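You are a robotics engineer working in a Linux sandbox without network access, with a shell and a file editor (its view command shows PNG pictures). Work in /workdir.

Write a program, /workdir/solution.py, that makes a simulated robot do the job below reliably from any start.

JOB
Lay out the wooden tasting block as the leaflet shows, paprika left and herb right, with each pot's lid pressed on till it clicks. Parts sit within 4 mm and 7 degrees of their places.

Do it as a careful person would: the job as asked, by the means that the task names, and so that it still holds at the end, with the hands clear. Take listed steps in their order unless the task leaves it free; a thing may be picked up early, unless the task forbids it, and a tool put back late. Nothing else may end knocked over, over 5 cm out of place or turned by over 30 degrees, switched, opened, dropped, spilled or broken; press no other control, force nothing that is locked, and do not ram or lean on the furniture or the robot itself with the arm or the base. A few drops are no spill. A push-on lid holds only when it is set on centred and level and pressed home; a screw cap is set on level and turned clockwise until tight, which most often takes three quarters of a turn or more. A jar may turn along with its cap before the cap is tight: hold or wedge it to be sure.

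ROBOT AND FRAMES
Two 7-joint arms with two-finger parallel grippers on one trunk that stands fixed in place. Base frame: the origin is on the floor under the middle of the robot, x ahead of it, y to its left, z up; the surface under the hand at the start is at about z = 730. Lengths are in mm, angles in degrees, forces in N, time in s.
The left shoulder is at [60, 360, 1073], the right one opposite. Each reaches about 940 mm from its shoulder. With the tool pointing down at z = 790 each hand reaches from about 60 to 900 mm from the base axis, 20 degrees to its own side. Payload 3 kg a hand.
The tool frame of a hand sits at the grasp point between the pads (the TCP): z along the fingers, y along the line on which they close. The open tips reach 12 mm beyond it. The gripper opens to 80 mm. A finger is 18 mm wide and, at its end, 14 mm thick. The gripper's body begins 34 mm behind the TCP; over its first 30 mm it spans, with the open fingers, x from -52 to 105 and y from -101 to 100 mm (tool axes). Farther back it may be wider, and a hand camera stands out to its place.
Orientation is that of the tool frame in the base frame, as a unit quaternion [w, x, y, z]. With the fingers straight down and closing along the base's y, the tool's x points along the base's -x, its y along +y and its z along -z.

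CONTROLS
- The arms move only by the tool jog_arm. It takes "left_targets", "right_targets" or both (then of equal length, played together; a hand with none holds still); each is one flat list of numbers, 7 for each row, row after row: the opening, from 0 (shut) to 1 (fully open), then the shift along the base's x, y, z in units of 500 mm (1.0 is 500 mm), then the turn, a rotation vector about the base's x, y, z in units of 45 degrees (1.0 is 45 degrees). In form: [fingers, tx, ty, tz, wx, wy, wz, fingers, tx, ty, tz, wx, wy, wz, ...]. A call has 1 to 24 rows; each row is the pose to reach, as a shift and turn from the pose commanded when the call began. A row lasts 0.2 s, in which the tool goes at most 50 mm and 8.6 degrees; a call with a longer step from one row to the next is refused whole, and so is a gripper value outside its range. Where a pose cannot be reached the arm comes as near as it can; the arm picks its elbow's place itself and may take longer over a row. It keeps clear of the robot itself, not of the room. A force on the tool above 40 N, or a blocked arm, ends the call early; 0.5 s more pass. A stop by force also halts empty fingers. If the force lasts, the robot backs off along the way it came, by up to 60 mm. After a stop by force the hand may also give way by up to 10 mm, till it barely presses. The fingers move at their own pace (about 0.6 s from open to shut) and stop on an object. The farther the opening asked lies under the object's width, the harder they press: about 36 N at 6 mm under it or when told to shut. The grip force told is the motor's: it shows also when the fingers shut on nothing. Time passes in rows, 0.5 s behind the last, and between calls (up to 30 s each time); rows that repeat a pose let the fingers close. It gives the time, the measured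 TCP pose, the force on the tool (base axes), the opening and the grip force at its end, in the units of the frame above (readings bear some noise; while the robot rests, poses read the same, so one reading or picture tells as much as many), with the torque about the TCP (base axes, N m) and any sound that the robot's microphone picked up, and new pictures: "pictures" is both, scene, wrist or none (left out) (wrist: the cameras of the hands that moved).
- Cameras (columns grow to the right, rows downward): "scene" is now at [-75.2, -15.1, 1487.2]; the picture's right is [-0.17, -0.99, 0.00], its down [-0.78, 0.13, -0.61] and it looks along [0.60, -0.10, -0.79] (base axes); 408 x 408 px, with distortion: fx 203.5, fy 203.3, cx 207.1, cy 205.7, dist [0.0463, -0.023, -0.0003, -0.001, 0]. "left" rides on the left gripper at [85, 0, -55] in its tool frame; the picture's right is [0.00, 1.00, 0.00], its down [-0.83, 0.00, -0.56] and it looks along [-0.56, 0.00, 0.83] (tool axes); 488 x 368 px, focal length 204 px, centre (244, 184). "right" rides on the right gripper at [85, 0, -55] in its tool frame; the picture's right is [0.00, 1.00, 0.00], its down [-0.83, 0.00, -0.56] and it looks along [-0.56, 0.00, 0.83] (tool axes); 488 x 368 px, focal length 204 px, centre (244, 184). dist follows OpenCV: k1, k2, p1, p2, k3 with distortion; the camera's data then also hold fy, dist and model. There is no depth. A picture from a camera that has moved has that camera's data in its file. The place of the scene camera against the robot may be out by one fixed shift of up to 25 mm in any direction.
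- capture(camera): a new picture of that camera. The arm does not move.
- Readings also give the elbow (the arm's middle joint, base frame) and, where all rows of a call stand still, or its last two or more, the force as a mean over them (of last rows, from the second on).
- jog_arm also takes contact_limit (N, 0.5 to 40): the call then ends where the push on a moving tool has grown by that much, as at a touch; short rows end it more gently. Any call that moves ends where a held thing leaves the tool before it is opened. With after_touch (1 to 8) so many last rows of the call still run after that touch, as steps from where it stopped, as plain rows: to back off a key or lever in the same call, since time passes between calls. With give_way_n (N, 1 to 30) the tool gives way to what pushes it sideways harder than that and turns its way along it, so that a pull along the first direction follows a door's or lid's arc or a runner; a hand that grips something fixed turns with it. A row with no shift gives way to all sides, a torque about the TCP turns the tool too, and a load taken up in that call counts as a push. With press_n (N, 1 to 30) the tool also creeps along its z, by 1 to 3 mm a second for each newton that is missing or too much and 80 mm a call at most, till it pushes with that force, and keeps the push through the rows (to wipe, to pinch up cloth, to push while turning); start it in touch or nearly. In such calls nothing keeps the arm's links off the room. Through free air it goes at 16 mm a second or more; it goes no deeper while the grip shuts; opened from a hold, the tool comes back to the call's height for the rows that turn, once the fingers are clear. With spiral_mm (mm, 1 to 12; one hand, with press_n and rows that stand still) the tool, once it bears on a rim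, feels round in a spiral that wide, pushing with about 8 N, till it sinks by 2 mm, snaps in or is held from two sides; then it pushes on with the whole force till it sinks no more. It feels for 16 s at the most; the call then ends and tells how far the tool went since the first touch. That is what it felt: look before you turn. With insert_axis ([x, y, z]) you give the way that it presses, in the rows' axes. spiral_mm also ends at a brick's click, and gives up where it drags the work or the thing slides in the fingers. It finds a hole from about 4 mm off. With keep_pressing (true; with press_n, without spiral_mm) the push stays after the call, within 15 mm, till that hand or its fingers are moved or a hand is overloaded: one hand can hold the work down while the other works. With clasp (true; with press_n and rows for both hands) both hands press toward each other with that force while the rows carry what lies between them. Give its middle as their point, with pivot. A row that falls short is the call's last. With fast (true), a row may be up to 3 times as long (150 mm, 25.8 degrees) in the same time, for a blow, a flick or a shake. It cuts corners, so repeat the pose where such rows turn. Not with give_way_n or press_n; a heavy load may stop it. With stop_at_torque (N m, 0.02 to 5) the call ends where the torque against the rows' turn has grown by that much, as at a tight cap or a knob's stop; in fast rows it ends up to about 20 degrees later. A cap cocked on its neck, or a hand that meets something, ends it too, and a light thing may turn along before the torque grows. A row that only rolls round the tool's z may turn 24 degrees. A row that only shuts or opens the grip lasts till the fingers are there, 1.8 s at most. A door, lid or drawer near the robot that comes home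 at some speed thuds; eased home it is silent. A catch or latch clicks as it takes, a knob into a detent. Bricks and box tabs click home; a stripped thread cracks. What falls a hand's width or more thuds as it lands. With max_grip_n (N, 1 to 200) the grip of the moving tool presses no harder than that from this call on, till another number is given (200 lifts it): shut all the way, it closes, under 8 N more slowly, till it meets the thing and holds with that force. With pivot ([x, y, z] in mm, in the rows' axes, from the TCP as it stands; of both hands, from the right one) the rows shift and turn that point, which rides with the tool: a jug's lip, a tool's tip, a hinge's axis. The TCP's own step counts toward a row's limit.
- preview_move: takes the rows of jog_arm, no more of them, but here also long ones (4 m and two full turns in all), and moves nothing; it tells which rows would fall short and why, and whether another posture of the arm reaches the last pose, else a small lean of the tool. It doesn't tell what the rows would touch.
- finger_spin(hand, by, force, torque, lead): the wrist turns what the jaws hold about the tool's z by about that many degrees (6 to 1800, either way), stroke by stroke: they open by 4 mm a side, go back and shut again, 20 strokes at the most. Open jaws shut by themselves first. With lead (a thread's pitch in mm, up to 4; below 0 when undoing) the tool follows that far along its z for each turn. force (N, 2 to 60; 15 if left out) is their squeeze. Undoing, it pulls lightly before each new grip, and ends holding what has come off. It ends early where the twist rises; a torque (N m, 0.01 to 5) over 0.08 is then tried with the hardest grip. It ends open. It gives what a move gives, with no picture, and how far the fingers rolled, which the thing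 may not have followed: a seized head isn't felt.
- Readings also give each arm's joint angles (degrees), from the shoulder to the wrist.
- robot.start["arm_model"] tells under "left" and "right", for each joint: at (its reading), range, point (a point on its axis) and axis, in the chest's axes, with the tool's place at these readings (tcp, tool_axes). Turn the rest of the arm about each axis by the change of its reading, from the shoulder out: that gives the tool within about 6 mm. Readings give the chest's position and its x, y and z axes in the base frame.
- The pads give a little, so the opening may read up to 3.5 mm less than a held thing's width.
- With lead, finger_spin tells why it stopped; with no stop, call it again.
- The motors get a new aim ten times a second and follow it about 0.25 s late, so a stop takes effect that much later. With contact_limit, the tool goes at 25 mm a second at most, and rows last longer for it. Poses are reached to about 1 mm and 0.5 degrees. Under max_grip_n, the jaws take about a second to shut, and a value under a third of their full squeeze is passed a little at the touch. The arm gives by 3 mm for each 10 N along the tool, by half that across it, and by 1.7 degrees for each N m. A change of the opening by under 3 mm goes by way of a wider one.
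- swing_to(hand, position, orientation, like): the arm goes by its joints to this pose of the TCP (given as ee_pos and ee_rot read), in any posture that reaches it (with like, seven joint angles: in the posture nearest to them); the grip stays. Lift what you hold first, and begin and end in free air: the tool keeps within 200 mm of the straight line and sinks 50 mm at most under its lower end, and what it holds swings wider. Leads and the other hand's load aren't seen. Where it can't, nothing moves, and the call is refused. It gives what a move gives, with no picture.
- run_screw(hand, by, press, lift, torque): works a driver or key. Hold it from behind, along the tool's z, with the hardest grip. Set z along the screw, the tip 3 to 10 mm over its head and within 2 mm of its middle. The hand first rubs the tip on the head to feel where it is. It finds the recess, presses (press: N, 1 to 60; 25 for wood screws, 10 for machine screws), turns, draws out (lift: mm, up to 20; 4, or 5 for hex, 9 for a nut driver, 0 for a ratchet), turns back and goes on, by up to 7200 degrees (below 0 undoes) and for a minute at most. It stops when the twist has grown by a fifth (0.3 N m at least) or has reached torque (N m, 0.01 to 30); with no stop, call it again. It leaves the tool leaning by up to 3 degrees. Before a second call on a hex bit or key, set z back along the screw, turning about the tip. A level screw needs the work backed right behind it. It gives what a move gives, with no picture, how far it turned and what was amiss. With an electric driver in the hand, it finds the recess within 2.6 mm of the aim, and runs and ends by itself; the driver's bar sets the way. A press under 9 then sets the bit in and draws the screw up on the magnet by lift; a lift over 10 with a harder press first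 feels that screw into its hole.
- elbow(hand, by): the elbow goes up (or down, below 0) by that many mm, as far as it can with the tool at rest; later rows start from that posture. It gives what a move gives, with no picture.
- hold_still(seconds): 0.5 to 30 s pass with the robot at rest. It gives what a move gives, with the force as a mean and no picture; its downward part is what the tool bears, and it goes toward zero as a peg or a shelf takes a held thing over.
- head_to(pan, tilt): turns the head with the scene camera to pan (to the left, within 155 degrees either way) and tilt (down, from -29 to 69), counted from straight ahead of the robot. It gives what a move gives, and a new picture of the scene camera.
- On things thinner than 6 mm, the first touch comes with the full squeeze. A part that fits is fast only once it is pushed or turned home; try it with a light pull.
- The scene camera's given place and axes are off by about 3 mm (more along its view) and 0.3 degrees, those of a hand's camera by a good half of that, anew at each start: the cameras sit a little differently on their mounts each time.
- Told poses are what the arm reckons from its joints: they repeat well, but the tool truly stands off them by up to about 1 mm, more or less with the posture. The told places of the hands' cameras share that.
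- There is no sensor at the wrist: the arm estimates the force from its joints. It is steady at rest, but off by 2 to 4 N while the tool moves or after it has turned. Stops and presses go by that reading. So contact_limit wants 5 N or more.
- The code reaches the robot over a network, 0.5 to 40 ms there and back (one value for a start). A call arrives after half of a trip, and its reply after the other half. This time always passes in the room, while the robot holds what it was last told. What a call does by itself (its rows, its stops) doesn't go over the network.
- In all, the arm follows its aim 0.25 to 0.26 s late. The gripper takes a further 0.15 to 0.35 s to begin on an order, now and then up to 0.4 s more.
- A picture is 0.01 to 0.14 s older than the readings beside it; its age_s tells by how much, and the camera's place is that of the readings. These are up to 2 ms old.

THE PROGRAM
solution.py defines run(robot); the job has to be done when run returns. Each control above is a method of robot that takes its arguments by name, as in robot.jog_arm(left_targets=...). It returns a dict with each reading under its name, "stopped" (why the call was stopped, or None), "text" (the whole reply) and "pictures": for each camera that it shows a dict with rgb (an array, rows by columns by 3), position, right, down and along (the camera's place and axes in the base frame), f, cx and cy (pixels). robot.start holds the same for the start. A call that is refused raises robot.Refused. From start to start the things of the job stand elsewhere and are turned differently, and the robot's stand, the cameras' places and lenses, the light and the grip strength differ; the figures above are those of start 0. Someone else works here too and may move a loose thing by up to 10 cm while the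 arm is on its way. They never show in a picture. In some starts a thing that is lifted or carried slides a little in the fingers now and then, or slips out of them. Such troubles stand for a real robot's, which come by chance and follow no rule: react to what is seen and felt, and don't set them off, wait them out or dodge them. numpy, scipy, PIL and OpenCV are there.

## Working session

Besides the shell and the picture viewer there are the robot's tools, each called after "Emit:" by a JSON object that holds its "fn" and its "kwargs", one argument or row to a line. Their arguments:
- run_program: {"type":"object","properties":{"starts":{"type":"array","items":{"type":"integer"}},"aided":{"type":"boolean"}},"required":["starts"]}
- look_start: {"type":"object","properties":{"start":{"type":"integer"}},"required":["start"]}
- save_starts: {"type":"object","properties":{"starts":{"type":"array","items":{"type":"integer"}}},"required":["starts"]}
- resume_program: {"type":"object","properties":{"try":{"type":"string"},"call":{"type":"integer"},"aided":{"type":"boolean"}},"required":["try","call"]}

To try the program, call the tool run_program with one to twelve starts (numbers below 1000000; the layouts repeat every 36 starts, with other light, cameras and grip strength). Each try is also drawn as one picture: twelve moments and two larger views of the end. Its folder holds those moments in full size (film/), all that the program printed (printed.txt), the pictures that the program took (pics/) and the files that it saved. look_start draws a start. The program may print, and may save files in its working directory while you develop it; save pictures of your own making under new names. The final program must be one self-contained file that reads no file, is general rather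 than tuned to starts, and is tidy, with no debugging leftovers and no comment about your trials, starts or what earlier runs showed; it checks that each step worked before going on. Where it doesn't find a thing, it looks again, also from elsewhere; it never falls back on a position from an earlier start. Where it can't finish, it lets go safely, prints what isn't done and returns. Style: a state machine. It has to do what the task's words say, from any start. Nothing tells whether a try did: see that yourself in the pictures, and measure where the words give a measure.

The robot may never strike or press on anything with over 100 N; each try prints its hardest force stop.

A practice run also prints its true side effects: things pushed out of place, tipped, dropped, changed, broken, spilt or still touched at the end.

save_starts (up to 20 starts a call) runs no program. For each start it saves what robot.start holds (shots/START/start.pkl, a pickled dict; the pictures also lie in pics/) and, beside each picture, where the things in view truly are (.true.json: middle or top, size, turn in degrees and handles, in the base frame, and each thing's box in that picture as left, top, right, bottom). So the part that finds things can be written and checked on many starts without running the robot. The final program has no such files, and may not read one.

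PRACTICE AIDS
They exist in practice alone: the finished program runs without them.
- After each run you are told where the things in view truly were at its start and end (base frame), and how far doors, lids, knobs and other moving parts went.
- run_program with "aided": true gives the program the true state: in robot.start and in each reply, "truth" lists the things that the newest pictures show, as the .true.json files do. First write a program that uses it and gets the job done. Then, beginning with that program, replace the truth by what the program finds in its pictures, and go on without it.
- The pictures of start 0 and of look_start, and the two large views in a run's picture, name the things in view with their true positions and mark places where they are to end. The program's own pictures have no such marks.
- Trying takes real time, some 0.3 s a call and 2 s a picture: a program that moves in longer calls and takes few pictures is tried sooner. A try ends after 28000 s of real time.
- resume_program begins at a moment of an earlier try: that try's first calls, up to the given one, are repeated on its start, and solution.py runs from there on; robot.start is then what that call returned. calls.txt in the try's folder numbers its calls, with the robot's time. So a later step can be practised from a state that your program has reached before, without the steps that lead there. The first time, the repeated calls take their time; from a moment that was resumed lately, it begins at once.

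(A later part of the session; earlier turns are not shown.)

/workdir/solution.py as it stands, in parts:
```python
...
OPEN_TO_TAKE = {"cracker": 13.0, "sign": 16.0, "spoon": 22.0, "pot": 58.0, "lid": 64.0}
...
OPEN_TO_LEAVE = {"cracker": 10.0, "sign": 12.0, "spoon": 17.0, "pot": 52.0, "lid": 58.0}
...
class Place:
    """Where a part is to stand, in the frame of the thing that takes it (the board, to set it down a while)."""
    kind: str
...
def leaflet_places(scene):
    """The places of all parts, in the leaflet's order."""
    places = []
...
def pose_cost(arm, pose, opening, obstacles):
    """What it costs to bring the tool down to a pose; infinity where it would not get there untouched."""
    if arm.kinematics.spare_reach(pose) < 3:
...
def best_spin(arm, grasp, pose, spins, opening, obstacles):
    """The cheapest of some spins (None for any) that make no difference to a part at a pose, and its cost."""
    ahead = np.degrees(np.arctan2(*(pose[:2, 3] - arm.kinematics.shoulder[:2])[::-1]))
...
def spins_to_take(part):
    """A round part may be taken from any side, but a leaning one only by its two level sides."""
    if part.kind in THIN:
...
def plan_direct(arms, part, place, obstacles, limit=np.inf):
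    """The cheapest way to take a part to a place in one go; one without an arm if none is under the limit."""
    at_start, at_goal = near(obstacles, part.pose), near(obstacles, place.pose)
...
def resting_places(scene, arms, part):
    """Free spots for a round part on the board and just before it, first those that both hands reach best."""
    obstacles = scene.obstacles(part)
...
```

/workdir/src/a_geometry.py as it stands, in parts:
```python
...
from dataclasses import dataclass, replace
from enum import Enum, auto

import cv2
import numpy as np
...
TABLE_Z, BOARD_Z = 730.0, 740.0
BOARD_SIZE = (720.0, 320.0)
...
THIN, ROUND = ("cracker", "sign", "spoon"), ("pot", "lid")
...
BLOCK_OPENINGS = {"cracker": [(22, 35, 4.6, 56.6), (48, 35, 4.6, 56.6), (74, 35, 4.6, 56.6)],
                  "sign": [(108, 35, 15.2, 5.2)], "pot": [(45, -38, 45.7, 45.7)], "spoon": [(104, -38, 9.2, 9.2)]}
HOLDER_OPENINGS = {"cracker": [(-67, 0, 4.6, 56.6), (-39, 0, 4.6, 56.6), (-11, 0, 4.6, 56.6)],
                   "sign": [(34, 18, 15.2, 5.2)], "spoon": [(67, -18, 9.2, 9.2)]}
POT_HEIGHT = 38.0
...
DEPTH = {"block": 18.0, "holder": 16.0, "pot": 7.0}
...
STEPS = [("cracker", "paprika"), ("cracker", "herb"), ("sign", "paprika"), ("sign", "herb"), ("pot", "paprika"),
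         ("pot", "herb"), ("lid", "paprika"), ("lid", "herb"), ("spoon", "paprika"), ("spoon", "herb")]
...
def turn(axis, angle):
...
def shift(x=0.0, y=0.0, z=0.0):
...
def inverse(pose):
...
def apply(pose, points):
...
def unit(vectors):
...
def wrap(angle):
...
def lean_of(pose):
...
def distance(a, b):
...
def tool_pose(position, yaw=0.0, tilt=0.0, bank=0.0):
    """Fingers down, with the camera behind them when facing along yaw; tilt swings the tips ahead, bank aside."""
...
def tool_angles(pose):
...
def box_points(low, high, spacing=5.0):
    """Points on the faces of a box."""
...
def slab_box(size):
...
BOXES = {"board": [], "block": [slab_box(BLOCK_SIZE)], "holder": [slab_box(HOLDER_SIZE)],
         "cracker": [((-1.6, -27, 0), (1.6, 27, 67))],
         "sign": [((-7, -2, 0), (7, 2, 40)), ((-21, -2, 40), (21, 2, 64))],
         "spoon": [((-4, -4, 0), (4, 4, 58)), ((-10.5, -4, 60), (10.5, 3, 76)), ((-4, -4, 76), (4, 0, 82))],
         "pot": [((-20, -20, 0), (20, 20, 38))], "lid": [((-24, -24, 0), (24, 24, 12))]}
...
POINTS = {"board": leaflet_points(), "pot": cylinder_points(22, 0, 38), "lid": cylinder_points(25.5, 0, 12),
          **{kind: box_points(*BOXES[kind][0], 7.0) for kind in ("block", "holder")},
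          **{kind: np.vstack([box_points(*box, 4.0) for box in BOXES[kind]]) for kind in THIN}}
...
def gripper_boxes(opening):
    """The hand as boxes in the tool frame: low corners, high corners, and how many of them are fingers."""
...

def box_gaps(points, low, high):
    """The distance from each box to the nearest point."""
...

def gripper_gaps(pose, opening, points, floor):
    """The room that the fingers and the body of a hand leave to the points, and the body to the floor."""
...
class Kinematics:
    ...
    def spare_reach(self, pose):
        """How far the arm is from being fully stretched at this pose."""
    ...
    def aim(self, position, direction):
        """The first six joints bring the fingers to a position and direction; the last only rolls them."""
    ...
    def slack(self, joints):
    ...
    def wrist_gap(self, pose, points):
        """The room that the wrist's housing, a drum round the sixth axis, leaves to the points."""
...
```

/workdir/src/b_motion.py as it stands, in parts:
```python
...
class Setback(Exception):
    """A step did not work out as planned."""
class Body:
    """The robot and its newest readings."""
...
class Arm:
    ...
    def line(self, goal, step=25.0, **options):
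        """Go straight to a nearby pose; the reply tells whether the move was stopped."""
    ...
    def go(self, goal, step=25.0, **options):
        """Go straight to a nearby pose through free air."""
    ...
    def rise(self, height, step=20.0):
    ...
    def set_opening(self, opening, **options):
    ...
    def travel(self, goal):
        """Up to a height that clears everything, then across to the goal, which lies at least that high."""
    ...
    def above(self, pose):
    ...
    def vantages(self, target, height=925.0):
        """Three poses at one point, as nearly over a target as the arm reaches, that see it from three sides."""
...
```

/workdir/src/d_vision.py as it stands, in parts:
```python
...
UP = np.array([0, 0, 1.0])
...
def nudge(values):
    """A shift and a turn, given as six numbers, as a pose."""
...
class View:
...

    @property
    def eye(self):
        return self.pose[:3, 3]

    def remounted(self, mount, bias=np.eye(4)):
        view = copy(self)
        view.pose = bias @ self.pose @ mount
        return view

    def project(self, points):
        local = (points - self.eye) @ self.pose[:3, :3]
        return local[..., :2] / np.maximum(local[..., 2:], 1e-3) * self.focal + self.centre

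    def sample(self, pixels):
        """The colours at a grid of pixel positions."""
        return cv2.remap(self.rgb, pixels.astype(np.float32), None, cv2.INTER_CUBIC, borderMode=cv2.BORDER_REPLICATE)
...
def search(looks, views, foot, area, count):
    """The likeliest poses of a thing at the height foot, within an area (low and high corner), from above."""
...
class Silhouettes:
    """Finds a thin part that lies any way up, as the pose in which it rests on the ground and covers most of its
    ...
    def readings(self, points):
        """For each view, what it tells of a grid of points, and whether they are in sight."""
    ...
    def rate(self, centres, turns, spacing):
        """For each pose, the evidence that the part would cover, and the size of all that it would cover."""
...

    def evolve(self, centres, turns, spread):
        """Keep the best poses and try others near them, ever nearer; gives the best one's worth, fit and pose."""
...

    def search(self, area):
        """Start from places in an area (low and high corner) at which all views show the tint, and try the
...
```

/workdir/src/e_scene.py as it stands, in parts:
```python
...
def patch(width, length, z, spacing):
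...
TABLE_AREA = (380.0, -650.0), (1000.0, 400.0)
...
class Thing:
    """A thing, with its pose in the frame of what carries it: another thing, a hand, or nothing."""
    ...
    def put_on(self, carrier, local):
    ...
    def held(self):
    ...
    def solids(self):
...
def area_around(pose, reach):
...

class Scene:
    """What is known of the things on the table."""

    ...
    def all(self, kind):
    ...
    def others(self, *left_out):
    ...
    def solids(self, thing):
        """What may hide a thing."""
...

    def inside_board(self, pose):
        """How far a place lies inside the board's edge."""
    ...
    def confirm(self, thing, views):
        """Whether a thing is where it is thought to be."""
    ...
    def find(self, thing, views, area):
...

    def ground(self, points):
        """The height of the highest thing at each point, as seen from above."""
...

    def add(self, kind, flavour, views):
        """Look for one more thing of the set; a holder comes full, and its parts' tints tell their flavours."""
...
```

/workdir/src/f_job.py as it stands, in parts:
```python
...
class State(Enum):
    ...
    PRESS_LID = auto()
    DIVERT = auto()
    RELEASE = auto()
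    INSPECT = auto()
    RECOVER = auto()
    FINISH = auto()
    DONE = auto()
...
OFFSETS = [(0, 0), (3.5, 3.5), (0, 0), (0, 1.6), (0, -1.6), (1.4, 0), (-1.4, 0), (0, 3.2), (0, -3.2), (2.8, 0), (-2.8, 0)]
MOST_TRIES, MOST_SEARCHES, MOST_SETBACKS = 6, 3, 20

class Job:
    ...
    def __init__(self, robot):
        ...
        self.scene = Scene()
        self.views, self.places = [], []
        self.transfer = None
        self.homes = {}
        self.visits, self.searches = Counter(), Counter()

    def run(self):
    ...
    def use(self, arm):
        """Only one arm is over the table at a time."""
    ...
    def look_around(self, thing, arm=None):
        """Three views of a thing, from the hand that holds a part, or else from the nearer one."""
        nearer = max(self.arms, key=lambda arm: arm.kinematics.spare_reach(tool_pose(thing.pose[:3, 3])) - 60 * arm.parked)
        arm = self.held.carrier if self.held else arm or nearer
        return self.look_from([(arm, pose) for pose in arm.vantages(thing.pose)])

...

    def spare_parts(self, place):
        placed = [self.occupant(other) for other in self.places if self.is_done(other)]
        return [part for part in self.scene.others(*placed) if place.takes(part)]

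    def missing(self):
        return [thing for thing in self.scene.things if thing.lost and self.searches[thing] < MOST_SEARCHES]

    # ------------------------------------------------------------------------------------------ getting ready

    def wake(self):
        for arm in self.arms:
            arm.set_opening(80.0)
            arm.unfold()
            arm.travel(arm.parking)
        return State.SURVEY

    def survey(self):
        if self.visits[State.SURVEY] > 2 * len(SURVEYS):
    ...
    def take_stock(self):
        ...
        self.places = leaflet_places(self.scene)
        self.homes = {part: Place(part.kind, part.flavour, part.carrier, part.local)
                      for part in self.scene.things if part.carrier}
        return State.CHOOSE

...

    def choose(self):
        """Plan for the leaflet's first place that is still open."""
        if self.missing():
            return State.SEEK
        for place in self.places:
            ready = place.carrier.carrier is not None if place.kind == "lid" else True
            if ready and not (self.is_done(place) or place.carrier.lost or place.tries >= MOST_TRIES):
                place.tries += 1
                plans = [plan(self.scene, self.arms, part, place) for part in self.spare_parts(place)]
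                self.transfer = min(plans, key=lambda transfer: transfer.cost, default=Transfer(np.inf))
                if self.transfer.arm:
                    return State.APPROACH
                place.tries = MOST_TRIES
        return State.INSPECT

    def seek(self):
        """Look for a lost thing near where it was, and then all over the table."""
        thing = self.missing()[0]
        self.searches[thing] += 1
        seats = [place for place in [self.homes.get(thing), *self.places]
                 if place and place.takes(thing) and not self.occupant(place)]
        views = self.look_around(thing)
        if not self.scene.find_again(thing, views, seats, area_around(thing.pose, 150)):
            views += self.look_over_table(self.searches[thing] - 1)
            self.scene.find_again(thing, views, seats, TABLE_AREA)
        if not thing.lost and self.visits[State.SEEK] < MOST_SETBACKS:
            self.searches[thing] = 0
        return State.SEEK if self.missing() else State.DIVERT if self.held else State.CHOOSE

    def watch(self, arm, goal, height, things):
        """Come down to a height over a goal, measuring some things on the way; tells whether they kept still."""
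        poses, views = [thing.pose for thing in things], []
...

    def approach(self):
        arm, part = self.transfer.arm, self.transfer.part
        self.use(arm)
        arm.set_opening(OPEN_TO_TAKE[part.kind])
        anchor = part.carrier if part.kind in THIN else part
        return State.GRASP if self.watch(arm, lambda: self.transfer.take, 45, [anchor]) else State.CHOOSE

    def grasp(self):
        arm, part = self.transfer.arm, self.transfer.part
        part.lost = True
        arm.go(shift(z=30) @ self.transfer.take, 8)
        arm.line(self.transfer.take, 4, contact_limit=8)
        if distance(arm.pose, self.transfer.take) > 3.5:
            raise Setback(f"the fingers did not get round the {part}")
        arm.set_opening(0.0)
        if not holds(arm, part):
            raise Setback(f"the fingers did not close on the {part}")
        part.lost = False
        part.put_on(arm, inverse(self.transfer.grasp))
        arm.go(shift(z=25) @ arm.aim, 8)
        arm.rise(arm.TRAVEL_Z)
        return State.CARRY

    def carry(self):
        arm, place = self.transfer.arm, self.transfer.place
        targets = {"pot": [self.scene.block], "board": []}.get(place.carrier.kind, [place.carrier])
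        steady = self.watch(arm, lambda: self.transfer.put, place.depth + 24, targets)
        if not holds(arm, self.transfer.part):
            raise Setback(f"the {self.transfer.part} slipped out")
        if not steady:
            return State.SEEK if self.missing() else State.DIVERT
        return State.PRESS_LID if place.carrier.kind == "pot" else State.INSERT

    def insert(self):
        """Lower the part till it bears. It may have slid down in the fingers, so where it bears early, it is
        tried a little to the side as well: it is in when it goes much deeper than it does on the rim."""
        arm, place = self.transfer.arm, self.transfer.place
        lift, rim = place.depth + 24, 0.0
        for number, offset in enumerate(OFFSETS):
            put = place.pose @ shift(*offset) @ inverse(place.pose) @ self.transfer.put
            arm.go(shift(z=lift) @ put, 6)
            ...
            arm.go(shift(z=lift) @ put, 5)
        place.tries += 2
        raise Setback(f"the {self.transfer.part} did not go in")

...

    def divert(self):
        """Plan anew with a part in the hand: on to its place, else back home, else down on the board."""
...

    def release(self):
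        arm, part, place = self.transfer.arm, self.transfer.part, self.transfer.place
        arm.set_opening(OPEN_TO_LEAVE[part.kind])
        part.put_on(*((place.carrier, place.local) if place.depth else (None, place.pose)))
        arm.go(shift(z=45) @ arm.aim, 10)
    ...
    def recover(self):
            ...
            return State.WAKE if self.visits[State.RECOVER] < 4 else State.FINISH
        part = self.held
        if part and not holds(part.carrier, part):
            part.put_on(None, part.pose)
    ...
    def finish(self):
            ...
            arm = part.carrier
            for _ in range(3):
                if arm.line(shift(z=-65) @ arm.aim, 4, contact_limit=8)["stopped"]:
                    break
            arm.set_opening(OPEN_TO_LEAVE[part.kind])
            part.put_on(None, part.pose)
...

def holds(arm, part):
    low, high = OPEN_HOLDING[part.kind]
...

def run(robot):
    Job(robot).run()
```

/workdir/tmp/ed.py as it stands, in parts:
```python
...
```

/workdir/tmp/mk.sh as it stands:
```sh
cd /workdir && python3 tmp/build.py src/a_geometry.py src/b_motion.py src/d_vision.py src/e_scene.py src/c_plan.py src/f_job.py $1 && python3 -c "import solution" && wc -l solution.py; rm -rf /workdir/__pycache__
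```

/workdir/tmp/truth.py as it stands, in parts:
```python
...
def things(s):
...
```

```bash
cd /workdir/tmp && cp -r ../src src_v2 && python3 - <<'E'
from ed import *
# ---- vision
between('d_vision.py','    def search(self, area):',None,'''    def search(self, area, likely):
        """Start from places in an area (low and high corner) at which all views show the tint, and try the best
        pose turned end for end and sideways too. One of the likely poses is preferred if it does nearly as well.
        Gives the pose and how well it fits."""
        places = self.random.uniform([*area[0], TABLE_Z], [*area[1], TABLE_Z + 100], (1000, 500, 3))
        _, evidence, seen = zip(*self.readings(places))
        chances = (np.sum(evidence, 0) / (np.sum(seen, 0) + 1)).ravel()
        centres = np.repeat(places.reshape(-1, 3)[np.argsort(-chances)[:600]], 10, 0)
        rough = self.evolve(centres, Rotation.from_quat(self.random.normal(size=(len(centres), 4))), 8.0)
        variants = [rough @ self.MIDDLE @ turn("x" if self.kind == "cracker" else "y", angle) @ inverse(self.MIDDLE)
                    for angle in range(0, 360, 90)]
        poses = [self.evolve(*self.split([variant]), 4.0) for variant in variants] + likely
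        worth, size = self.rate(*self.split(poses), 2.5)
        best = np.argmax(worth * np.where(np.arange(len(poses)) < len(variants), 0.8, 1.0))
        return poses[best], worth[best] / (size[best] + 0.005)
''')
between('d_vision.py','    def evolve(','    def search(self, area','''    def split(self, poses):
        middles = np.array(poses) @ self.MIDDLE
        return middles[:, :3, 3], Rotation.from_matrix(middles[:, :3, :3])

    def evolve(self, centres, turns, spread):
        """Keep the best poses and try others near them, ever nearer; gives the best one."""
        for step in np.geomspace(spread, 0.25, int(8 * np.log(4 * spread))):
            worth, _ = self.rate(centres, turns, max(2.5, min(6.0, 3 * step)))
            parents = np.repeat(np.argsort(-worth)[:max(6, int(8 * step))], 20)
            changes = self.random.normal(0, step, (len(parents), 6)) * self.random.random((len(parents), 6))
            changes[::20] = 0
            centres = centres[parents] + changes[:, :3]
            turns = Rotation.from_rotvec(3 * changes[:, 3:], degrees=True) * turns[parents]
        return nudge(np.r_[centres[0], turns[0].as_rotvec(degrees=True)]) @ inverse(self.MIDDLE)

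''')
# ---- scene
between('e_scene.py','    def ground(','    def add(','''    def find_thin(self, thing, views, places, area):
        """Look for a thin part, seated at one of some places or lying anyhow; it is left at the best guess."""
        table = shift(z=TABLE_Z), *slab_box((4000, 4000, 10))
        alike = [solid for other in self.others(thing) if other.tint == thing.tint for solid in other.solids]
        silhouettes = Silhouettes(thing.kind, thing.tint, views, [table, self.board_solid, *self.solids(thing)],
                                  alike + [table] * (thing.tint == "wood"), self.ground)
        pose, quality = silhouettes.search(area, [place.pose for place in places])
        seat = next((place for place in places if np.allclose(place.pose, pose)), None)
        thing.put_on(*((seat.carrier, seat.local) if seat else (None, top_kept(thing, pose))))
        thing.lost = not (self.confirm(thing, views) if seat else quality > 0.35)
        return not thing.lost

    def find_again(self, thing, views, places, area):
        """Look for a lost thing at the places where it may be seated, and anywhere in an area."""
        if thing.kind in THIN:
            return self.find_thin(thing, views, places, area)
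        last = thing.pose
        for place in places:
            thing.put_on(place.carrier, place.local)
            if self.confirm(thing, views):
                thing.lost = False
                return True
        thing.put_on(None, last)
        return self.find(thing, views, area)

''')
sub('e_scene.py','''    def inside_board(self, pose):''','''    @property
    def board_solid(self):
        return self.board.pose, *slab_box((*BOARD_SIZE, BOARD_Z - TABLE_Z))

    def ground(self, points, *left_out):
        """The height of the highest thing at each point, as seen from above."""
        heights = np.full(points.shape[:-1], TABLE_Z)
        for pose, low, high in [self.board_solid] + [solid for thing in self.others(*left_out) for solid in thing.solids]:
            if lean_of(pose) < 20:
                x, y = np.moveaxis((points[..., :2] - pose[:2, 3]) @ pose[:2, :2], -1, 0)
                over = (low[0] < x) & (x < high[0]) & (low[1] < y) & (y < high[1])
                heights = np.maximum(heights, over * (pose[2, 3] + high[2]))
        return heights

    def inside_board(self, pose):''')
sub('e_scene.py','''class Scene:
''','''def top_kept(thing, pose):
    """A cracker looks the same both ways up. Its top is taken to be its higher end or, where it lies flat,
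    the end that is farther from where its foot was."""
    if thing.kind != "cracker":
        return pose
    ends = pose, pose @ shift(z=BOXES["cracker"][0][1][2]) @ turn("x", 180)
    if abs(pose[2, 2]) > 0.45:
        return min(ends, key=lean_of)
    return min(ends, key=lambda end: np.linalg.norm((end - thing.pose)[:2, 3]))


class Scene:
''')
sub('e_scene.py','''    @property
    def tint(self):''','''    @property
    def astray(self):
        """Whether this is a thin part that is neither seated nor held."""
        return self.kind in THIN and self.carrier is None

    @property
    def middle(self):
        return self.pose @ shift(z=35 * (self.kind in THIN))

    @property
    def tint(self):''')
sub('a_geometry.py','''def box_gaps(''','''def gripper_points(opening):
    low, high, count = gripper_boxes(opening)
    return np.vstack([box_points(*box, 6.0 if i < count else 15.0) for i, box in enumerate(zip(low, high))])


def box_gaps(''')
sub('a_geometry.py','def gripper_gaps(pose, opening, points, floor):','def gripper_gaps(pose, opening, points, floor=-np.inf):')
E
cat > /workdir/src/c_plan.py <<'E'
from e_scene import *

# Per kind: the height of the grasp point over the foot, and the part's width between the pads there.
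GRASP_HEIGHT = {"cracker": 59.0, "sign": 56.0, "spoon": 60.0, "pot": 33.0, "lid": 13.5}
GRASP_WIDTH = {"cracker": 3.2, "sign": 4.0, "spoon": 8.0, "pot": 44.0, "lid": 50.5}
# The yaws at which the fingers close on a thin part's faces.
FACE_YAWS = {"cracker": (90, 270), "sign": (0, 180), "spoon": (0, 180)}
# Where a thin part can be pinched as it lies: the point, the part's axis along which the fingers close, the width.
PINCHES = {
    "cracker": [((0, y, z), 0, 3.2) for y in (-18, 0, 18) for z in (10, 18, 33, 49, 57)]
    + [((0, 0, z), 1, 54.0) for z in (16, 22, 33, 45, 51)] + [((0, y, 33.5), 2, 67.0) for y in (-13, 0, 13)],
    "sign": [((0, 0, z), axis, width) for z in (11, 18, 25) for axis, width in ((0, 14.0), (1, 4.0))]
    + [((x, 0, 52), 1, 4.0) for x in (-13, 0, 13)] + [((0, 0, 52), 0, 42.0), ((0, 0, 32), 2, 64.0)],
    "spoon": [((0, 0, z), axis, 8.0) for z in (12, 20, 30, 44) for axis in (0, 1)] + [((0, 0, 69), 0, 20.0)],
}
MEETING_POINT = (520.0, 0.0, 970.0)


@dataclass(eq=False)
class Place:
    """Where a part is to stand, in the frame of the thing that takes it (the board, to set it down a while)."""
    kind: str
    flavour: str | None
    carrier: Thing
    local: np.ndarray

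    @property
    def pose(self):
        return self.carrier.pose @ self.local

    @property
    def depth(self):
        return DEPTH.get(self.carrier.kind, 0.0)

    def takes(self, part):
        return part.kind == self.kind and (part.flavour == self.flavour or None in (part.flavour, self.flavour))


def leaflet_places(scene):
    """The places of all parts, in the leaflet's order."""
    places = []
    for kind, flavour in STEPS:
        if kind == "lid":
            pot = next(pot for pot in scene.all("pot") if pot.flavour == flavour)
            places.append(Place(kind, flavour, pot, shift(z=POT_HEIGHT - DEPTH["pot"])))
        else:
            side = -1 if flavour == "paprika" else 1
            places += [Place(kind, flavour, scene.block, shift(side * x, y, -DEPTH["block"]))
                       for x, y, *_ in BLOCK_OPENINGS[kind]]
    return places


@dataclass
class Grasp:
    """The tool's pose in a part's frame, the part's width between the pads, and what the grasp's oddness costs.
    The fingers come wider open by room, and may stop short by slack. Only a plain grasp can put a part in."""
    pose: np.ndarray
    width: float
    cost: float
    plain: bool = True
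    room: float = 0.0
    slack: float = 3.5

    @property
    def open_to_take(self):
        return min(80.0, self.width + min(14.0, 3 * self.width) + self.room)

    @property
    def open_to_leave(self):
        return self.width + min(8.0, 2 * self.width)


@dataclass
class Transfer:
    """One hand takes a part to a place, and spins it on the way."""
    cost: float
    arm: Arm = None
    part: Thing = None
    place: Place = None
    grasp: Grasp = None
    spin: float = 0.0

    @property
    def take(self):
        return self.part.pose @ self.grasp.pose

    @property
    def put(self):
        return self.place.pose @ turn("z", self.spin) @ self.grasp.pose

    @property
    def holding(self):
        return max(1.0, self.grasp.width - 5) < self.arm.opening < self.grasp.width + 2.3


def lifted(pose, height):
    """A tool's pose, moved up in the plane of its pads."""
    return shift(*height * unit(UP - pose[2, 1] * pose[:3, 1])) @ pose


def plain_grasps(kind):
    """Ways to hold an upright part, the plainest first."""
    found, height, width = [], GRASP_HEIGHT[kind], GRASP_WIDTH[kind]
    if kind in ROUND:
        for tilt in (0, 8, -8, 16, -16, 24, -24, 32, -32, 40, -40, 46, -46, 52, -52):
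            lean = np.radians(abs(tilt))
            tips = 12 * np.cos(lean) + 9.5 * np.sin(lean) - 12 if kind == "lid" else 0.0
            offsets = [(0, 0), (4, 0)] + [(0, 6)] * (abs(tilt) > 30) + [(4, 6), (5, 9)] * (kind == "pot" and abs(tilt) > 35)
            for up, back in offsets:
                pose = tool_pose((-back * np.sign(tilt), 0, height + tips + up), 0, tilt)
                found.append(Grasp(pose, width, abs(tilt) + 2 * up + 1.5 * back))
    else:
        asides = {"cracker": (0, 12, -12), "sign": (0, 9, -9), "spoon": (0,)}[kind]
        for yaw, tilt, up, aside in product(FACE_YAWS[kind], (0, 8, -8, 16, -16, 23, -23, 30, -30, 36, -36), (0, 4, 8), asides):
            pose = turn("z", yaw) @ tool_pose((aside, 0, height + up), 0, tilt)
            found.append(Grasp(pose, width, abs(tilt) + 1.5 * up + abs(aside)))
    return sorted(found, key=lambda grasp: grasp.cost)


def takeover_grasps(kind):
    """Ways to take a thin part from the other hand: by its top, else low at its side, or by its foot."""
    tops = [((0, 0, GRASP_HEIGHT[kind]), tilt) for tilt in (0, 16, -16, 30, -30)]
    lows = [((-18 * (kind == "cracker"), 0, 13), 90), ((0, 0, 8), 180)]
    return [Grasp(turn("z", yaw) @ tool_pose(point, 0, tilt), GRASP_WIDTH[kind], abs(tilt), abs(tilt) < 90, room=16)
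            for point, tilt in tops + lows for yaw in FACE_YAWS[kind]]


GRASPS = {kind: plain_grasps(kind) for kind in THIN + ROUND}
TAKEOVERS = {kind: takeover_grasps(kind) for kind in THIN}


def pose_cost(arm, pose, opening, obstacles):
    """What it costs to bring the tool down to a pose; infinity where it would not get there untouched."""
    if arm.kinematics.spare_reach(pose) < 3:
        return np.inf
    fingers, body = gripper_gaps(pose, opening, obstacles, BOARD_Z)
    if fingers < 2 or body < 4:
        return np.inf
    strain = arm.kinematics.strain(pose)
    if strain < np.inf and lean_of(pose) < 155:
        body = min(body, arm.kinematics.wrist_gap(pose, obstacles))
    return np.inf if body < 4 else max(0.0, 4 - fingers) * 2 + max(0.0, 14 - body) * 1.5 + strain


def best_spin(arm, grasp, pose, spins, opening, obstacles):
    """The cheapest of some spins (None for any) that make no difference to a part at a pose, and its cost."""
    ahead = np.degrees(np.arctan2(*(pose[:2, 3] - arm.kinematics.shoulder[:2])[::-1]))
    stride = 5 if lean_of(grasp.pose) < 145 else 15
    spins = spins or [(0.0, ahead - tool_angles(pose @ grasp.pose)[0] + spin) for spin in range(0, 360, stride)]
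    best = np.inf, None
    options = [(extra + 0.02 * abs(wrap(tool_angles(pose @ turn("z", spin) @ grasp.pose)[0] - ahead)), spin)
               for extra, spin in spins]
    for extra, spin in sorted(options):
        if extra < best[0]:
            cost = extra + pose_cost(arm, pose @ turn("z", spin) @ grasp.pose, opening, obstacles)
            if cost < best[0]:
                best = cost, spin
    return best


def near(points, pose):
    return points[np.linalg.norm(points[:, :2] - pose[:2, 3], axis=1) < 330]


def spins_to_take(part):
    """A round part may be taken from any side, but a leaning one only by its two level sides."""
    if part.kind in THIN:
        return [(0.0, 0)]
    downhill = np.degrees(np.arctan2(part.pose[2, 1], part.pose[2, 0]))
    return None if lean_of(part.pose) < 8 else [(0.0, downhill), (0.0, downhill + 180)]


def spins_to_leave(kind):
    return None if kind in ROUND else [(0.0, 0)] + [(40.0, 180)] * (kind == "cracker")


def plan_direct(arms, part, place, obstacles, limit=np.inf):
    """The cheapest way to take a part to a place in one go; one without an arm if none is under the limit."""
    at_start, at_goal = near(obstacles, part.pose), near(obstacles, place.pose)
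    best = Transfer(limit)
    for grasp, arm in product(GRASPS[part.kind], arms):
        cost = grasp.cost + 3 * arm.parked
        if cost < best.cost:
            taking, first = best_spin(arm, grasp, part.pose, spins_to_take(part), grasp.open_to_take, at_start)
            if cost + taking < best.cost:
                leaving, last = best_spin(arm, grasp, place.pose, spins_to_leave(part.kind), grasp.open_to_leave, at_goal)
                if cost + taking + leaving < best.cost:
                    spun = replace(grasp, pose=turn("z", first) @ grasp.pose)
                    best = Transfer(cost + taking + leaving, arm, part, place, spun, last - first)
    return best


def plan_onward(transfers, places, obstacles):
    """The way to the first of some places that a part reaches with the hand and grasp of any of some transfers."""
    for place, transfer in product(places, transfers):
        cost, spin = best_spin(transfer.arm, transfer.grasp, place.pose, spins_to_leave(place.kind),
                               transfer.grasp.open_to_leave, near(obstacles, place.pose))
        if cost < np.inf:
            return replace(transfer, cost=cost, place=place, spin=spin)
    return None


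def pinches(part):
    """Ways to pinch a thin part from above as it lies, each with the pose to which the tool must be free to go.
    From there it feels its way on, so that the tips find the surface under a flat part."""
    for point, axis, width in PINCHES[part.kind]:
        closing = part.pose[:3, axis]
        level = width > 5 and abs(closing[2]) < min(0.75, 10 / width)
        yaw, bank = np.degrees([np.arctan2(-closing[0], closing[1]), 0.0 if level else np.arcsin(closing[2])])
        for side, tilt, short, room in product((1, -1), (0, 20, -20, 40, -40), (0, 5, 9, 13, 17), (8, 0)):
            if abs(bank) < 50:
                tool = tool_pose(apply(part.pose, point), yaw + 90 * (1 - side), tilt, side * bank)
                cost = 0.6 * abs(tilt) + 0.5 * abs(bank) + short - room
                grasp = inverse(part.pose) @ tool @ shift(z=-min(short, 4))
                yield Grasp(grasp, width, cost, False, room, max(short, 4)), tool @ shift(z=-short)


def takeovers(kind, grasp):
    """The grasps with which the other hand keeps clear of one that holds a part."""
    hand = apply(grasp.pose, gripper_points(grasp.open_to_leave))
    return (other for other in TAKEOVERS[kind] if other.pose[:3, 2] @ grasp.pose[:3, 2] < 0.4
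            and min(gripper_gaps(other.pose, other.open_to_take, hand)) > 6)


def plan_pinch(arms, part, place, obstacles, limit):
    """The cheapest way to pick a thin part up as it lies, for the other hand to take it over."""
    obstacles, own, best = near(obstacles, part.pose), apply(part.pose, POINTS[part.kind]), Transfer(limit)
    for grasp, free in sorted(pinches(part), key=lambda item: item[0].cost):
        if grasp.cost + 60 >= best.cost:
            break
        path = (lifted(part.pose @ grasp.pose, height) for height in (0, 12, 24, 36))
        if (all(min(gripper_gaps(pose, grasp.open_to_take, own)) > 2.5 for pose in path)
                and gripper_gaps(free, grasp.width, obstacles)[0] > 0.5):
            for arm in arms:
                cost = grasp.cost + 60 + pose_cost(arm, free, grasp.open_to_take, obstacles)
                following = next(takeovers(part.kind, grasp), None) if cost < best.cost else None
                if following and cost + following.cost / 2 < best.cost:
                    best = Transfer(cost + following.cost / 2, arm, part, place, grasp)
    return best


def meeting_pose(*transfers):
    """A pose of a part in free air at which two hands, each from its own side, hold it with ease."""
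    turns = Rotation.from_quat(np.random.default_rng(0).normal(size=(6000, 4))).as_matrix()
    awkwardness = 0.0
    for transfer in transfers:
        tools = turns @ transfer.grasp.pose[:3, :3]
        awkwardness += (np.abs(tools[:, 2, 1]) > 0.8) - tools[:, :, 2] @ [0.25, 0.8 * transfer.arm.kinematics.inward, -0.55]
    for rotation in turns[np.argsort(awkwardness)[:200]]:
        pose = shift(*MEETING_POINT)
        pose[:3, :3] = rotation
        if all(transfer.arm.kinematics.strain(pose @ transfer.grasp.pose @ shift(z=-back)) < 5
               for transfer in transfers for back in (0, 90)):
            return pose
    raise Setback("the hands cannot meet")


def plan_takeover(transfer, arm, places, obstacles):
    """How another hand takes a part over: so that it can put it in one of some places, or else can pass it back."""
    options = [replace(transfer, arm=arm, grasp=grasp) for grasp in takeovers(transfer.part.kind, transfer.grasp)]
    return (plan_onward([option for option in options if option.grasp.plain], places, obstacles)
            or next((option for option in options if not option.grasp.plain), None))


def resting_places(scene, arms, part):
    """Free spots for a round part on the board and just before it, first those that both hands reach best."""
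    obstacles = scene.obstacles(part)
    spots = [shift(x, y) for x, y, _ in patch(BOARD_SIZE[0] - 80, BOARD_SIZE[1] - 70, 0, 35)]
    spots += [shift(x, -BOARD_SIZE[1] / 2 - 50, TABLE_Z - BOARD_Z) for x in np.linspace(-280, 280, 9)]
    places = [Place(part.kind, part.flavour, scene.board, spot) for spot in spots]
    places = [place for place in places if np.linalg.norm(obstacles[:, :2] - place.pose[:2, 3], axis=1).min() > 42]
    return sorted(places, key=lambda place: -min(arm.kinematics.spare_reach(tool_pose(place.pose[:3, 3])) for arm in arms))


def plan(scene, arms, part, place):
    """The next transfer that brings a part to its place: straight there, or by way of a rest or the other hand."""
    obstacles = scene.obstacles(part)
    if part.astray:
        floor = patch(170, 170, 0, 4) + part.middle[:3, 3]
        obstacles = np.vstack([obstacles, np.c_[floor[:, :2], scene.ground(floor, part)]])
    upright = lean_of(part.pose) < (50 if part.kind in THIN else 8)
    best = plan_direct(arms, part, place, obstacles) if upright else Transfer(np.inf)
    if part.astray:
        pinch = plan_pinch(arms, part, place, obstacles, best.cost)
        best = pinch if pinch.arm else best
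    if part.kind in ROUND and best.cost > 45:
        for rest in resting_places(scene, arms, part)[:16]:
            onward = plan_direct(arms, Thing(part.kind, part.flavour, rest.pose), place, obstacles, best.cost - 25)
            if onward.arm:
                first = plan_direct(arms, part, rest, obstacles, 2 * (best.cost - 25 - onward.cost))
                if first.arm:
                    best = replace(first, cost=first.cost / 2 + 25 + onward.cost)
    return best
E
cd /workdir/tmp && python3 - <<'E'
from ed import *
sub('a_geometry.py','from enum import Enum, auto\n','from enum import Enum, auto\nfrom itertools import product\n')
f='f_job.py'
sub(f,'''    DIVERT = auto()
''','''    DIVERT = auto()
    OFFER = auto()
    TAKE_OVER = auto()
    WITHDRAW = auto()
''')
sub(f,'MOST_TRIES, MOST_SEARCHES, MOST_SETBACKS = 6, 3, 20','MOST_TRIES, MOST_SEARCHES, MOST_SETBACKS = 12, 3, 20')
sub(f,'''        self.views, self.places = [], []
        self.transfer = None
        self.homes = {}
        self.visits, self.searches = Counter(), Counter()
''','''        self.views, self.places, self.seats = [], [], []
        self.transfer = self.partner = None
        self.visits, self.searches, self.tries = Counter(), Counter(), Counter()
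''')
sub(f,'''        nearer = max(self.arms, key=lambda arm: arm.kinematics.spare_reach(tool_pose(thing.pose[:3, 3])) - 60 * arm.parked)
        arm = self.held.carrier if self.held else arm or nearer
        return self.look_from([(arm, pose) for pose in arm.vantages(thing.pose)])''','''        target = thing.middle
        nearer = max(self.arms, key=lambda arm: arm.kinematics.spare_reach(tool_pose(target[:3, 3])) - 60 * arm.parked)
        arm = self.held.carrier if self.held else arm or nearer
        return self.look_from([(arm, pose) for pose in arm.vantages(target)])''')
between(f,'    def spare_parts(','    def missing(','''    def spare_parts(self, place):
        placed = [self.occupant(other) for other in self.places if self.is_done(other)]
        return [part for part in self.scene.others(*placed) if place.takes(part) and self.tries[part] < MOST_TRIES]

    def vacancies(self, part):
        """The empty places that take a part: those of the leaflet, and the holders' seats."""
        return [place for place in self.places + self.seats if place.takes(part) and not self.occupant(place)]

''')
sub(f,'''        self.homes = {part: Place(part.kind, part.flavour, part.carrier, part.local)
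                      for part in self.scene.things if part.carrier}
''','''        self.seats = [Place(part.kind, None, part.carrier, part.local) for part in self.scene.things if part.carrier]
''')
between(f,'    def choose(self):','    def watch(','''    def choose(self):
        """Plan for the leaflet's first place that is still open, with a part that is astray if there is one."""
        if self.missing():
            return State.SEEK
        for place in self.places:
            ready = place.carrier.carrier is not None if place.kind == "lid" else True
            if ready and not (self.is_done(place) or place.carrier.lost or self.tries[place] >= MOST_TRIES):
                plans = [plan(self.scene, self.arms, part, place) for part in self.spare_parts(place)]
                plans = [transfer for transfer in plans if transfer.arm]
                if plans:
                    self.transfer = min(plans, key=lambda transfer: (not transfer.part.astray, transfer.cost))
                    self.tries[self.transfer.part] += 2
                    return State.APPROACH
        return State.INSPECT

    def seek(self):
        """Look for a lost thing near where it was, and then all over the table; one that is astray, from close by."""
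        thing = self.missing()[0]
        vacancies = self.vacancies(thing)
        earlier = self.views[:3] if self.searches[thing] and thing.kind in THIN else []
        self.views = self.look_around(thing)
        if not self.scene.find_again(thing, self.views, vacancies, area_around(thing.pose, 170)):
            self.views = earlier + self.views + self.look_over_table(self.searches[thing])
            self.scene.find_again(thing, self.views, vacancies, TABLE_AREA)
        if thing.astray:
            self.scene.find_again(thing, self.look_around(thing), vacancies, area_around(thing.middle, 70))
        again = thing.lost or self.visits[State.SEEK] > MOST_SETBACKS
        self.searches[thing] = self.searches[thing] + 1 if again else 0
        return State.SEEK if self.missing() else State.DIVERT if self.held else State.CHOOSE

''')
between(f,'    def approach(self):','    def insert(','''    def approach(self):
        arm, part = self.transfer.arm, self.transfer.part
        self.use(arm)
        arm.set_opening(self.transfer.grasp.open_to_take)
        anchors = [] if part.astray else [part.carrier if part.kind in THIN else part]
        return State.GRASP if self.watch(arm, lambda: lifted(self.transfer.take, 30), 15, anchors) else State.CHOOSE

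    def close_on(self, transfer):
        """Feel the way to a part and close the fingers on it, gently where they meet its edges."""
        arm, part, grasp = transfer.arm, transfer.part, transfer.grasp
        arm.line(transfer.take, 4, contact_limit=8)
        if distance(arm.pose, transfer.take) > grasp.slack:
            raise Setback(f"the fingers did not get round the {part}")
        if not grasp.plain:
            transfer.grasp = replace(grasp, pose=inverse(part.pose) @ arm.pose)
        arm.set_opening(0.0, max_grip_n=15 if grasp.width > GRASP_WIDTH[part.kind] else 200)
        if not transfer.holding:
            raise Setback(f"the fingers did not close on the {part}")
        part.put_on(arm, inverse(transfer.grasp.pose))

    def grasp(self):
        arm, part = self.transfer.arm, self.transfer.part
        part.lost = True
        arm.go(lifted(self.transfer.take, 30), 8)
        self.close_on(self.transfer)
        part.lost = False
        arm.go(lifted(arm.aim, 25), 8)
        arm.rise(arm.TRAVEL_Z)
        return State.CARRY if self.transfer.grasp.plain else State.OFFER

    def check_hold(self):
        if not self.transfer.holding:
            raise Setback(f"the {self.transfer.part} slipped out")

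    def carry(self):
        arm, place = self.transfer.arm, self.transfer.place
        targets = {"pot": [self.scene.block], "board": []}.get(place.carrier.kind, [place.carrier])
        steady = self.watch(arm, lambda: self.transfer.put, place.depth + 24, targets)
        self.check_hold()
        if not steady:
            return State.SEEK if self.missing() else State.DIVERT
        return State.PRESS_LID if place.carrier.kind == "pot" else State.INSERT

''')
sub(f,'        place.tries += 2\n','        self.tries[place] += MOST_TRIES // 2\n')
between(f,'    def divert(self):','    def release(','''    def destinations(self):
        """Where the part in hand may go: to its place, else to a holder's seat, else down on the board."""
        part = self.held
        places = [self.transfer.place] + [seat for seat in self.vacancies(part) if seat in self.seats]
        places += resting_places(self.scene, [self.transfer.arm], part)
        return [place for place in places if self.tries[place] < MOST_TRIES and not place.carrier.lost]

    def divert(self):
        """Plan anew with a part in the hand."""
        self.check_hold()
        self.tries[self.transfer.place] += 1
        if not self.transfer.grasp.plain:
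            return State.OFFER
        transfer = plan_onward([self.transfer], self.destinations(), self.scene.obstacles())
        if transfer is None:
            return State.FINISH
        self.transfer = transfer
        return State.CARRY

    def offer(self):
        """A part that was picked up as it lay is held up for the other hand."""
        arm = self.transfer.arm
        other = next(other for other in self.arms if other is not arm)
        seats = [place for place in self.destinations() if place.depth]
        taking = plan_takeover(self.transfer, other, seats, self.scene.obstacles())
        if taking is None or self.tries[self.transfer.place] >= MOST_TRIES:
            return State.FINISH
        arm.travel(meeting_pose(self.transfer, taking) @ self.transfer.grasp.pose)
        self.check_hold()
        other.set_opening(taking.grasp.open_to_take)
        other.travel(taking.take @ shift(z=-90))
        self.partner = taking
        return State.TAKE_OVER

    def take_over(self):
        self.partner.arm.go(self.partner.take @ shift(z=-35), 10)
        self.close_on(self.partner)
        self.transfer, self.partner = self.partner, self.transfer
        return State.WITHDRAW

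    def withdraw(self):
        """Of the two hands that met, the one that is not to keep the part opens and leaves."""
        leaving, self.partner = self.partner, None
        leaving.arm.set_opening(leaving.grasp.open_to_take, max_grip_n=200)
        leaving.arm.go(leaving.arm.aim @ shift(z=-90), 10)
        self.use(self.transfer.arm)
        return State.DIVERT

''')
sub(f,'        arm.set_opening(OPEN_TO_LEAVE[part.kind])\n        part.put_on(*(','        arm.set_opening(self.transfer.grasp.open_to_leave)\n        part.put_on(*(')
sub(f,'''        part = self.held
        if part and not holds(part.carrier, part):''','''        if self.partner:
            return State.WITHDRAW
        part = self.held
        if part and not self.transfer.holding:''')
sub(f,'''        for arm in self.arms:
            if arm.aim[2, 3] < arm.TRAVEL_Z - 3:
                if not part and arm.asked_opening == 0:
                    arm.set_opening(OPEN_TO_TAKE[self.transfer.part.kind])
                arm.rise(arm.TRAVEL_Z, 10)
''','''        for arm in self.arms:
            if not self.held and arm.asked_opening == 0:
                arm.set_opening(self.transfer.grasp.open_to_take, max_grip_n=200)
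            if arm.aim[2, 3] < arm.TRAVEL_Z - 30:
                arm.go(lifted(arm.aim, 30), 10)
            arm.rise(arm.TRAVEL_Z, 10)
''')
sub(f,'''            for _ in range(3):
                if arm.line(shift(z=-65) @ arm.aim, 4, contact_limit=8)["stopped"]:
                    break
            arm.set_opening(OPEN_TO_LEAVE[part.kind])''','''            for _ in range(4):
                if arm.line(shift(z=-65) @ arm.aim, 4, contact_limit=8)["stopped"]:
                    break
            arm.set_opening(self.transfer.grasp.open_to_leave)''')
between(f,'def holds(arm, part):','def run(robot)','')
E
cd /workdir; sh tmp/mk.sh tmp/dev.py; grep -n "OPEN_TO\|holds(\|\.tries\b" src/*.py | cut -c1-140; cat tmp/build.py
```

```text
1868 solution.py
src/f_job.py:49:        self.visits, self.searches, self.tries = Counter(), Counter(), Counter()
src/f_job.py:112:        return [part for part in self.scene.others(*placed) if place.takes(part) and self.tries[part] < MOST_TRIES]
src/f_job.py:167:            if ready and not (self.is_done(place) or place.carrier.lost or self.tries[place] >= MOST_TRIES):
src/f_job.py:172:                    self.tries[self.transfer.part] += 2
src/f_job.py:263:        self.tries[place] += MOST_TRIES // 2
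src/f_job.py:285:        return [place for place in places if self.tries[place] < MOST_TRIES and not place.carrier.lost]
src/f_job.py:290:        self.tries[self.transfer.place] += 1
src/f_job.py:305:        if taking is None or self.tries[self.transfer.place] >= MOST_TRIES:
import sys,re
files=sys.argv[1:]
out=[]
for f in files:
    s=open(f).read()
    s=re.sub(r'^from [a-z]_\w+ import \*\n','',s,flags=re.M)
    out.append(s.strip('\n'))
open('/workdir/solution.py','w').write('\n\n\n'.join(out)+'\n')
```

```bash
cd /workdir/tmp && cat > d5.py <<'E'
from d1 import *
from multiprocessing import Pool
import os
def one(run):
    out=[]; s=int(run[9:]); body=Body(NS(start=pickle.load(open(f'/workdir/shots/{s%36}/start.pkl','rb')))); arms=list(body.arms.values())
    cache=f'/workdir/tmp/c_{run}.pkl'; C=pickle.load(open(cache,'rb')) if os.path.exists(cache) else {}; extra=[]
    for _,i,name,t in drops(run):
        L=load(run); S=scene_at(L[i]); S.things+=extra
        kind=name.split()[-1]; th=Thing(kind,name.split()[0] if kind!='spoon' else None,shift(*t['centre']),lost=True); t0=time.time()
        if i not in C:
            S.find_thin(th,[mkview(P) for P in L[i:i+3]],[],area_around(th.pose,70)); C[i]=th.pose; pickle.dump(C,open(cache,'wb'))
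        th.local=C[i]; th.lost=False; extra.append(th); S.things=[x for x in S.things if x not in extra]+[th]; t0=time.time()
        places=[p for p in leaflet_places(S) if p.takes(th) and not any(o.kind==kind and distance(o.pose,p.pose)<4 for o in S.others())]
        seats=[Place(kind,None,h,shift(x,y,-16)) for h in S.all('holder') for x,y,*_ in HOLDER_OPENINGS[kind]]
        seats=[p for p in seats if not any(o.kind==kind and distance(o.pose,p.pose)<4 for o in S.others())]
        T=plan(S,arms,th,places[0]); txt=f"{run[9:]}:{i} {name} lean {lean_of(th.pose):.0f}: "
        for n in range(4):
            if T is None or not T.arm: txt+='NONE'; break
            g=T.grasp; txt+=f"{T.arm.name[0]} w{g.width:.0f} at{g.pose[:3,3].round().astype(int)} a{lean_of(g.pose@turn('x',180)):.0f} "
            if n==0: txt+=f"(c{T.cost:.0f} sl{g.slack:.0f} ang{np.round(tool_angles(T.take)[1:]).astype(int)}) "
            if g.plain: txt+='-> '+T.place.carrier.kind; break
            N=plan_takeover(T,arms[T.arm is arms[0]],places[:1]+seats,S.obstacles(th))
            if N:
                try: M=meeting_pose(T,N); txt+=f"[{lean_of(M@g.pose@turn('x',180)):.0f},{lean_of(M@N.grasp.pose@turn('x',180)):.0f}] "
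                except Setback: txt+='NOMEET '
            T=N
        out.append(txt+f' {time.time()-t0:.0f}s')
    return out
if __name__=='__main__':
    for r in Pool(2).imap(one,[d.split('/')[-1] for d in sorted(glob.glob('/workdir/runs/019*'))]): print('\n'.join(r))
E
OMP_NUM_THREADS=1 python3 d5.py
```

```text
19:16 paprika cracker lean 7: r w3 at[ 0  0 59] a0 (c10 sl4 ang[-1 -7]) -> block 0s
19:26 herb cracker lean 30: l w54 at[-3  0 25] a50 (c163 sl9 ang[-20   0]) [76,63] r w3 at[0 0 8] a180 [79,73] l w3 at[ 0  0 59] a30 -> block 7s
3:11 paprika cracker lean 88: r w54 at[ 4  0 44] a108 (c82 sl17 ang[20  0]) [62,50] l w3 at[ 0  0 59] a0 -> block 6s
3:21 paprika cracker lean 27: l w3 at[  0 -12  67] a8 (c44 sl4 ang[-1 26]) -> block 1s
3:31 herb cracker lean 90: r w54 at[ 4  0 51] a90 (c164 sl17 ang[0 0]) [55,50] l w3 at[0 0 8] a180 [89,91] r w3 at[ 0  0 59] a0 -> block 9s
3:63 herb sign lean 0: r w4 at[ 0  0 56] a0 (c1 sl4 ang[0 0]) -> block 0s
3:73 spoon lean 88: r w8 at[-4 -2 20] a88 (c61 sl9 ang[0 0]) [50,40] l w8 at[ 0  0 60] a0 -> block 0s
4:16 paprika cracker lean 1: r w3 at[ 0  0 67] a0 (c17 sl4 ang[1 1]) -> block 0s
4:26 herb cracker lean 70: l w54 at[-4 -1 16] a90 (c75 sl9 ang[20  0]) [45,48] r w3 at[ 0  0 59] a0 -> block 3s
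4:36 herb cracker lean 23: r w3 at[  0 -12  59] a0 (c29 sl4 ang[ 2 23]) -> block 1s
4:46 herb sign lean 37: l w4 at[-13   0  52] a21 (c141 sl4 ang[ 20 -37]) [60,56] r w4 at[ 0  0 13] a90 [43,48] l w4 at[ 0  0 56] a0 -> holder 6s
4:56 spoon lean 2: r w8 at[ 0  0 60] a0 (c3 sl4 ang[-1  2]) -> block 0s
6:16 paprika cracker lean 64: NONE 8s
6:26 herb cracker lean 29: l w3 at[ 0 19 61] a7 (c143 sl13 ang[  0 -28]) [55,44] r w3 at[  0 -18  13] a90 [44,48] l w3 at[ 0  0 59] a0 -> block 9s
6:96 herb sign lean 90: r w14 at[ 0 -4 11] a90 (c65 sl13 ang[0 0]) [44,48] l w4 at[ 0  0 56] a0 -> block 0s
6:106 spoon lean 5: r w8 at[ 0  0 60] a0 (c3 sl4 ang[1 4]) -> block 0s
7:11 paprika cracker lean 73: NONE 7s
7:21 paprika cracker lean 30: r w3 at[ 0 18 61] a2 (c129 sl17 ang[ 0 30]) [63,31] l w3 at[  0 -18  13] a90 [31,62] r w3 at[ 0  0 59] a0 -> block 11s
7:31 herb cracker lean 69: NONE 6s
7:41 paprika sign lean 1: r w4 at[ 0  0 56] a0 (c3 sl4 ang[ 1 -1]) -> block 0s
7:51 spoon lean 94: r w8 at[-2  4 12] a94 (c63 sl9 ang[0 0]) [53,43] l w8 at[ 0  0 60] a0 -> block 0s
8:11 paprika cracker lean 2: r w3 at[ 0  0 59] a0 (c0 sl4 ang[ 2 -1]) -> block 0s
8:21 paprika cracker lean 86: r w54 at[-4  0 51] a86 (c162 sl13 ang[0 0]) [50,67] l w3 at[0 0 8] a180 [89,91] r w3 at[ 0  0 59] a0 -> block 10s
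8:28 herb cracker lean 93: r w54 at[ 4  0 16] a93 (c70 sl17 ang[0 0]) [48,50] l w3 at[ 0  0 59] a0 -> block 2s
8:35 herb cracker lean 85: r w67 at[ 4 -1 34] a85 (c126 sl17 ang[20  0]) [58,51] l w3 at[ 0 18 13] a90 [39,51] r w3 at[ 0  0 59] a0 -> block 7s
8:42 herb cracker lean 89: r w67 at[ -4 -13  34] a89 (c114 sl17 ang[0 0]) [55,44] l w3 at[ 0 18 13] a90 [39,51] r w3 at[ 0  0 59] a0 -> block 6s
8:49 paprika sign lean 119: l w14 at[ 0  4 16] a119 (c79 sl17 ang[0 0]) [61,66] r w4 at[ 0  0 56] a0 -> block 2s
8:59 spoon lean 90: l w8 at[-3 -2 12] a90 (c61 sl9 ang[0 0]) [39,52] r w8 at[ 0  0 60] a0 -> block 0s
8:66 spoon lean 106: r w8 at[ 0  0 12] a106 (c52 sl4 ang[0 0]) [66,40] l w8 at[ 0  0 60] a0 -> block 0s
```

```bash
cd /workdir/tmp && cat > d6.py <<'E'
from d2 import *
ims=[]
for run,i in (('019_start6',16),('019_start7',11),('019_start7',31)):
    L=load(run); S=scene_at(L[i]); pose=pickle.load(open(f'c_{run}.pkl','rb'))[i]; th=Thing('cracker','herb',pose); S.things.append(th)
    c=apply(pose,[[0,y,z] for z in (0,67) for y in (-27,27)]); print(run,i,'axes z',pose[2,:3].round(2),'corner z',c[:,2].round(),'ground',S.ground(c,th))
    for P in L[i:i+3]:
        v=mkview(P); p=v.project(th.middle[:3,3]); im=cv2.resize(cv2.getRectSubPix(v.rgb.astype(np.uint8),(150,150),tuple(map(float,p))),(300,300),interpolation=cv2.INTER_CUBIC)
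        boxdraw(im,v,'cracker',pose,p-74.5,2); ims.append(im[::-1,::-1].copy())
save(ims,3)
E
python3 d6.py
```

```text
019_start6 16 axes z [-0.89  0.13  0.44] corner z [738. 744. 767. 774.] ground [740.   740.   764.01 764.01]
019_start7 11 axes z [-0.9  -0.31  0.3 ] corner z [749. 732. 768. 752.] ground [740. 730. 760. 740.]
019_start7 31 axes z [-0.92 -0.13  0.36] corner z [737. 730. 762. 755.] ground [730. 730. 740. 740.]
```

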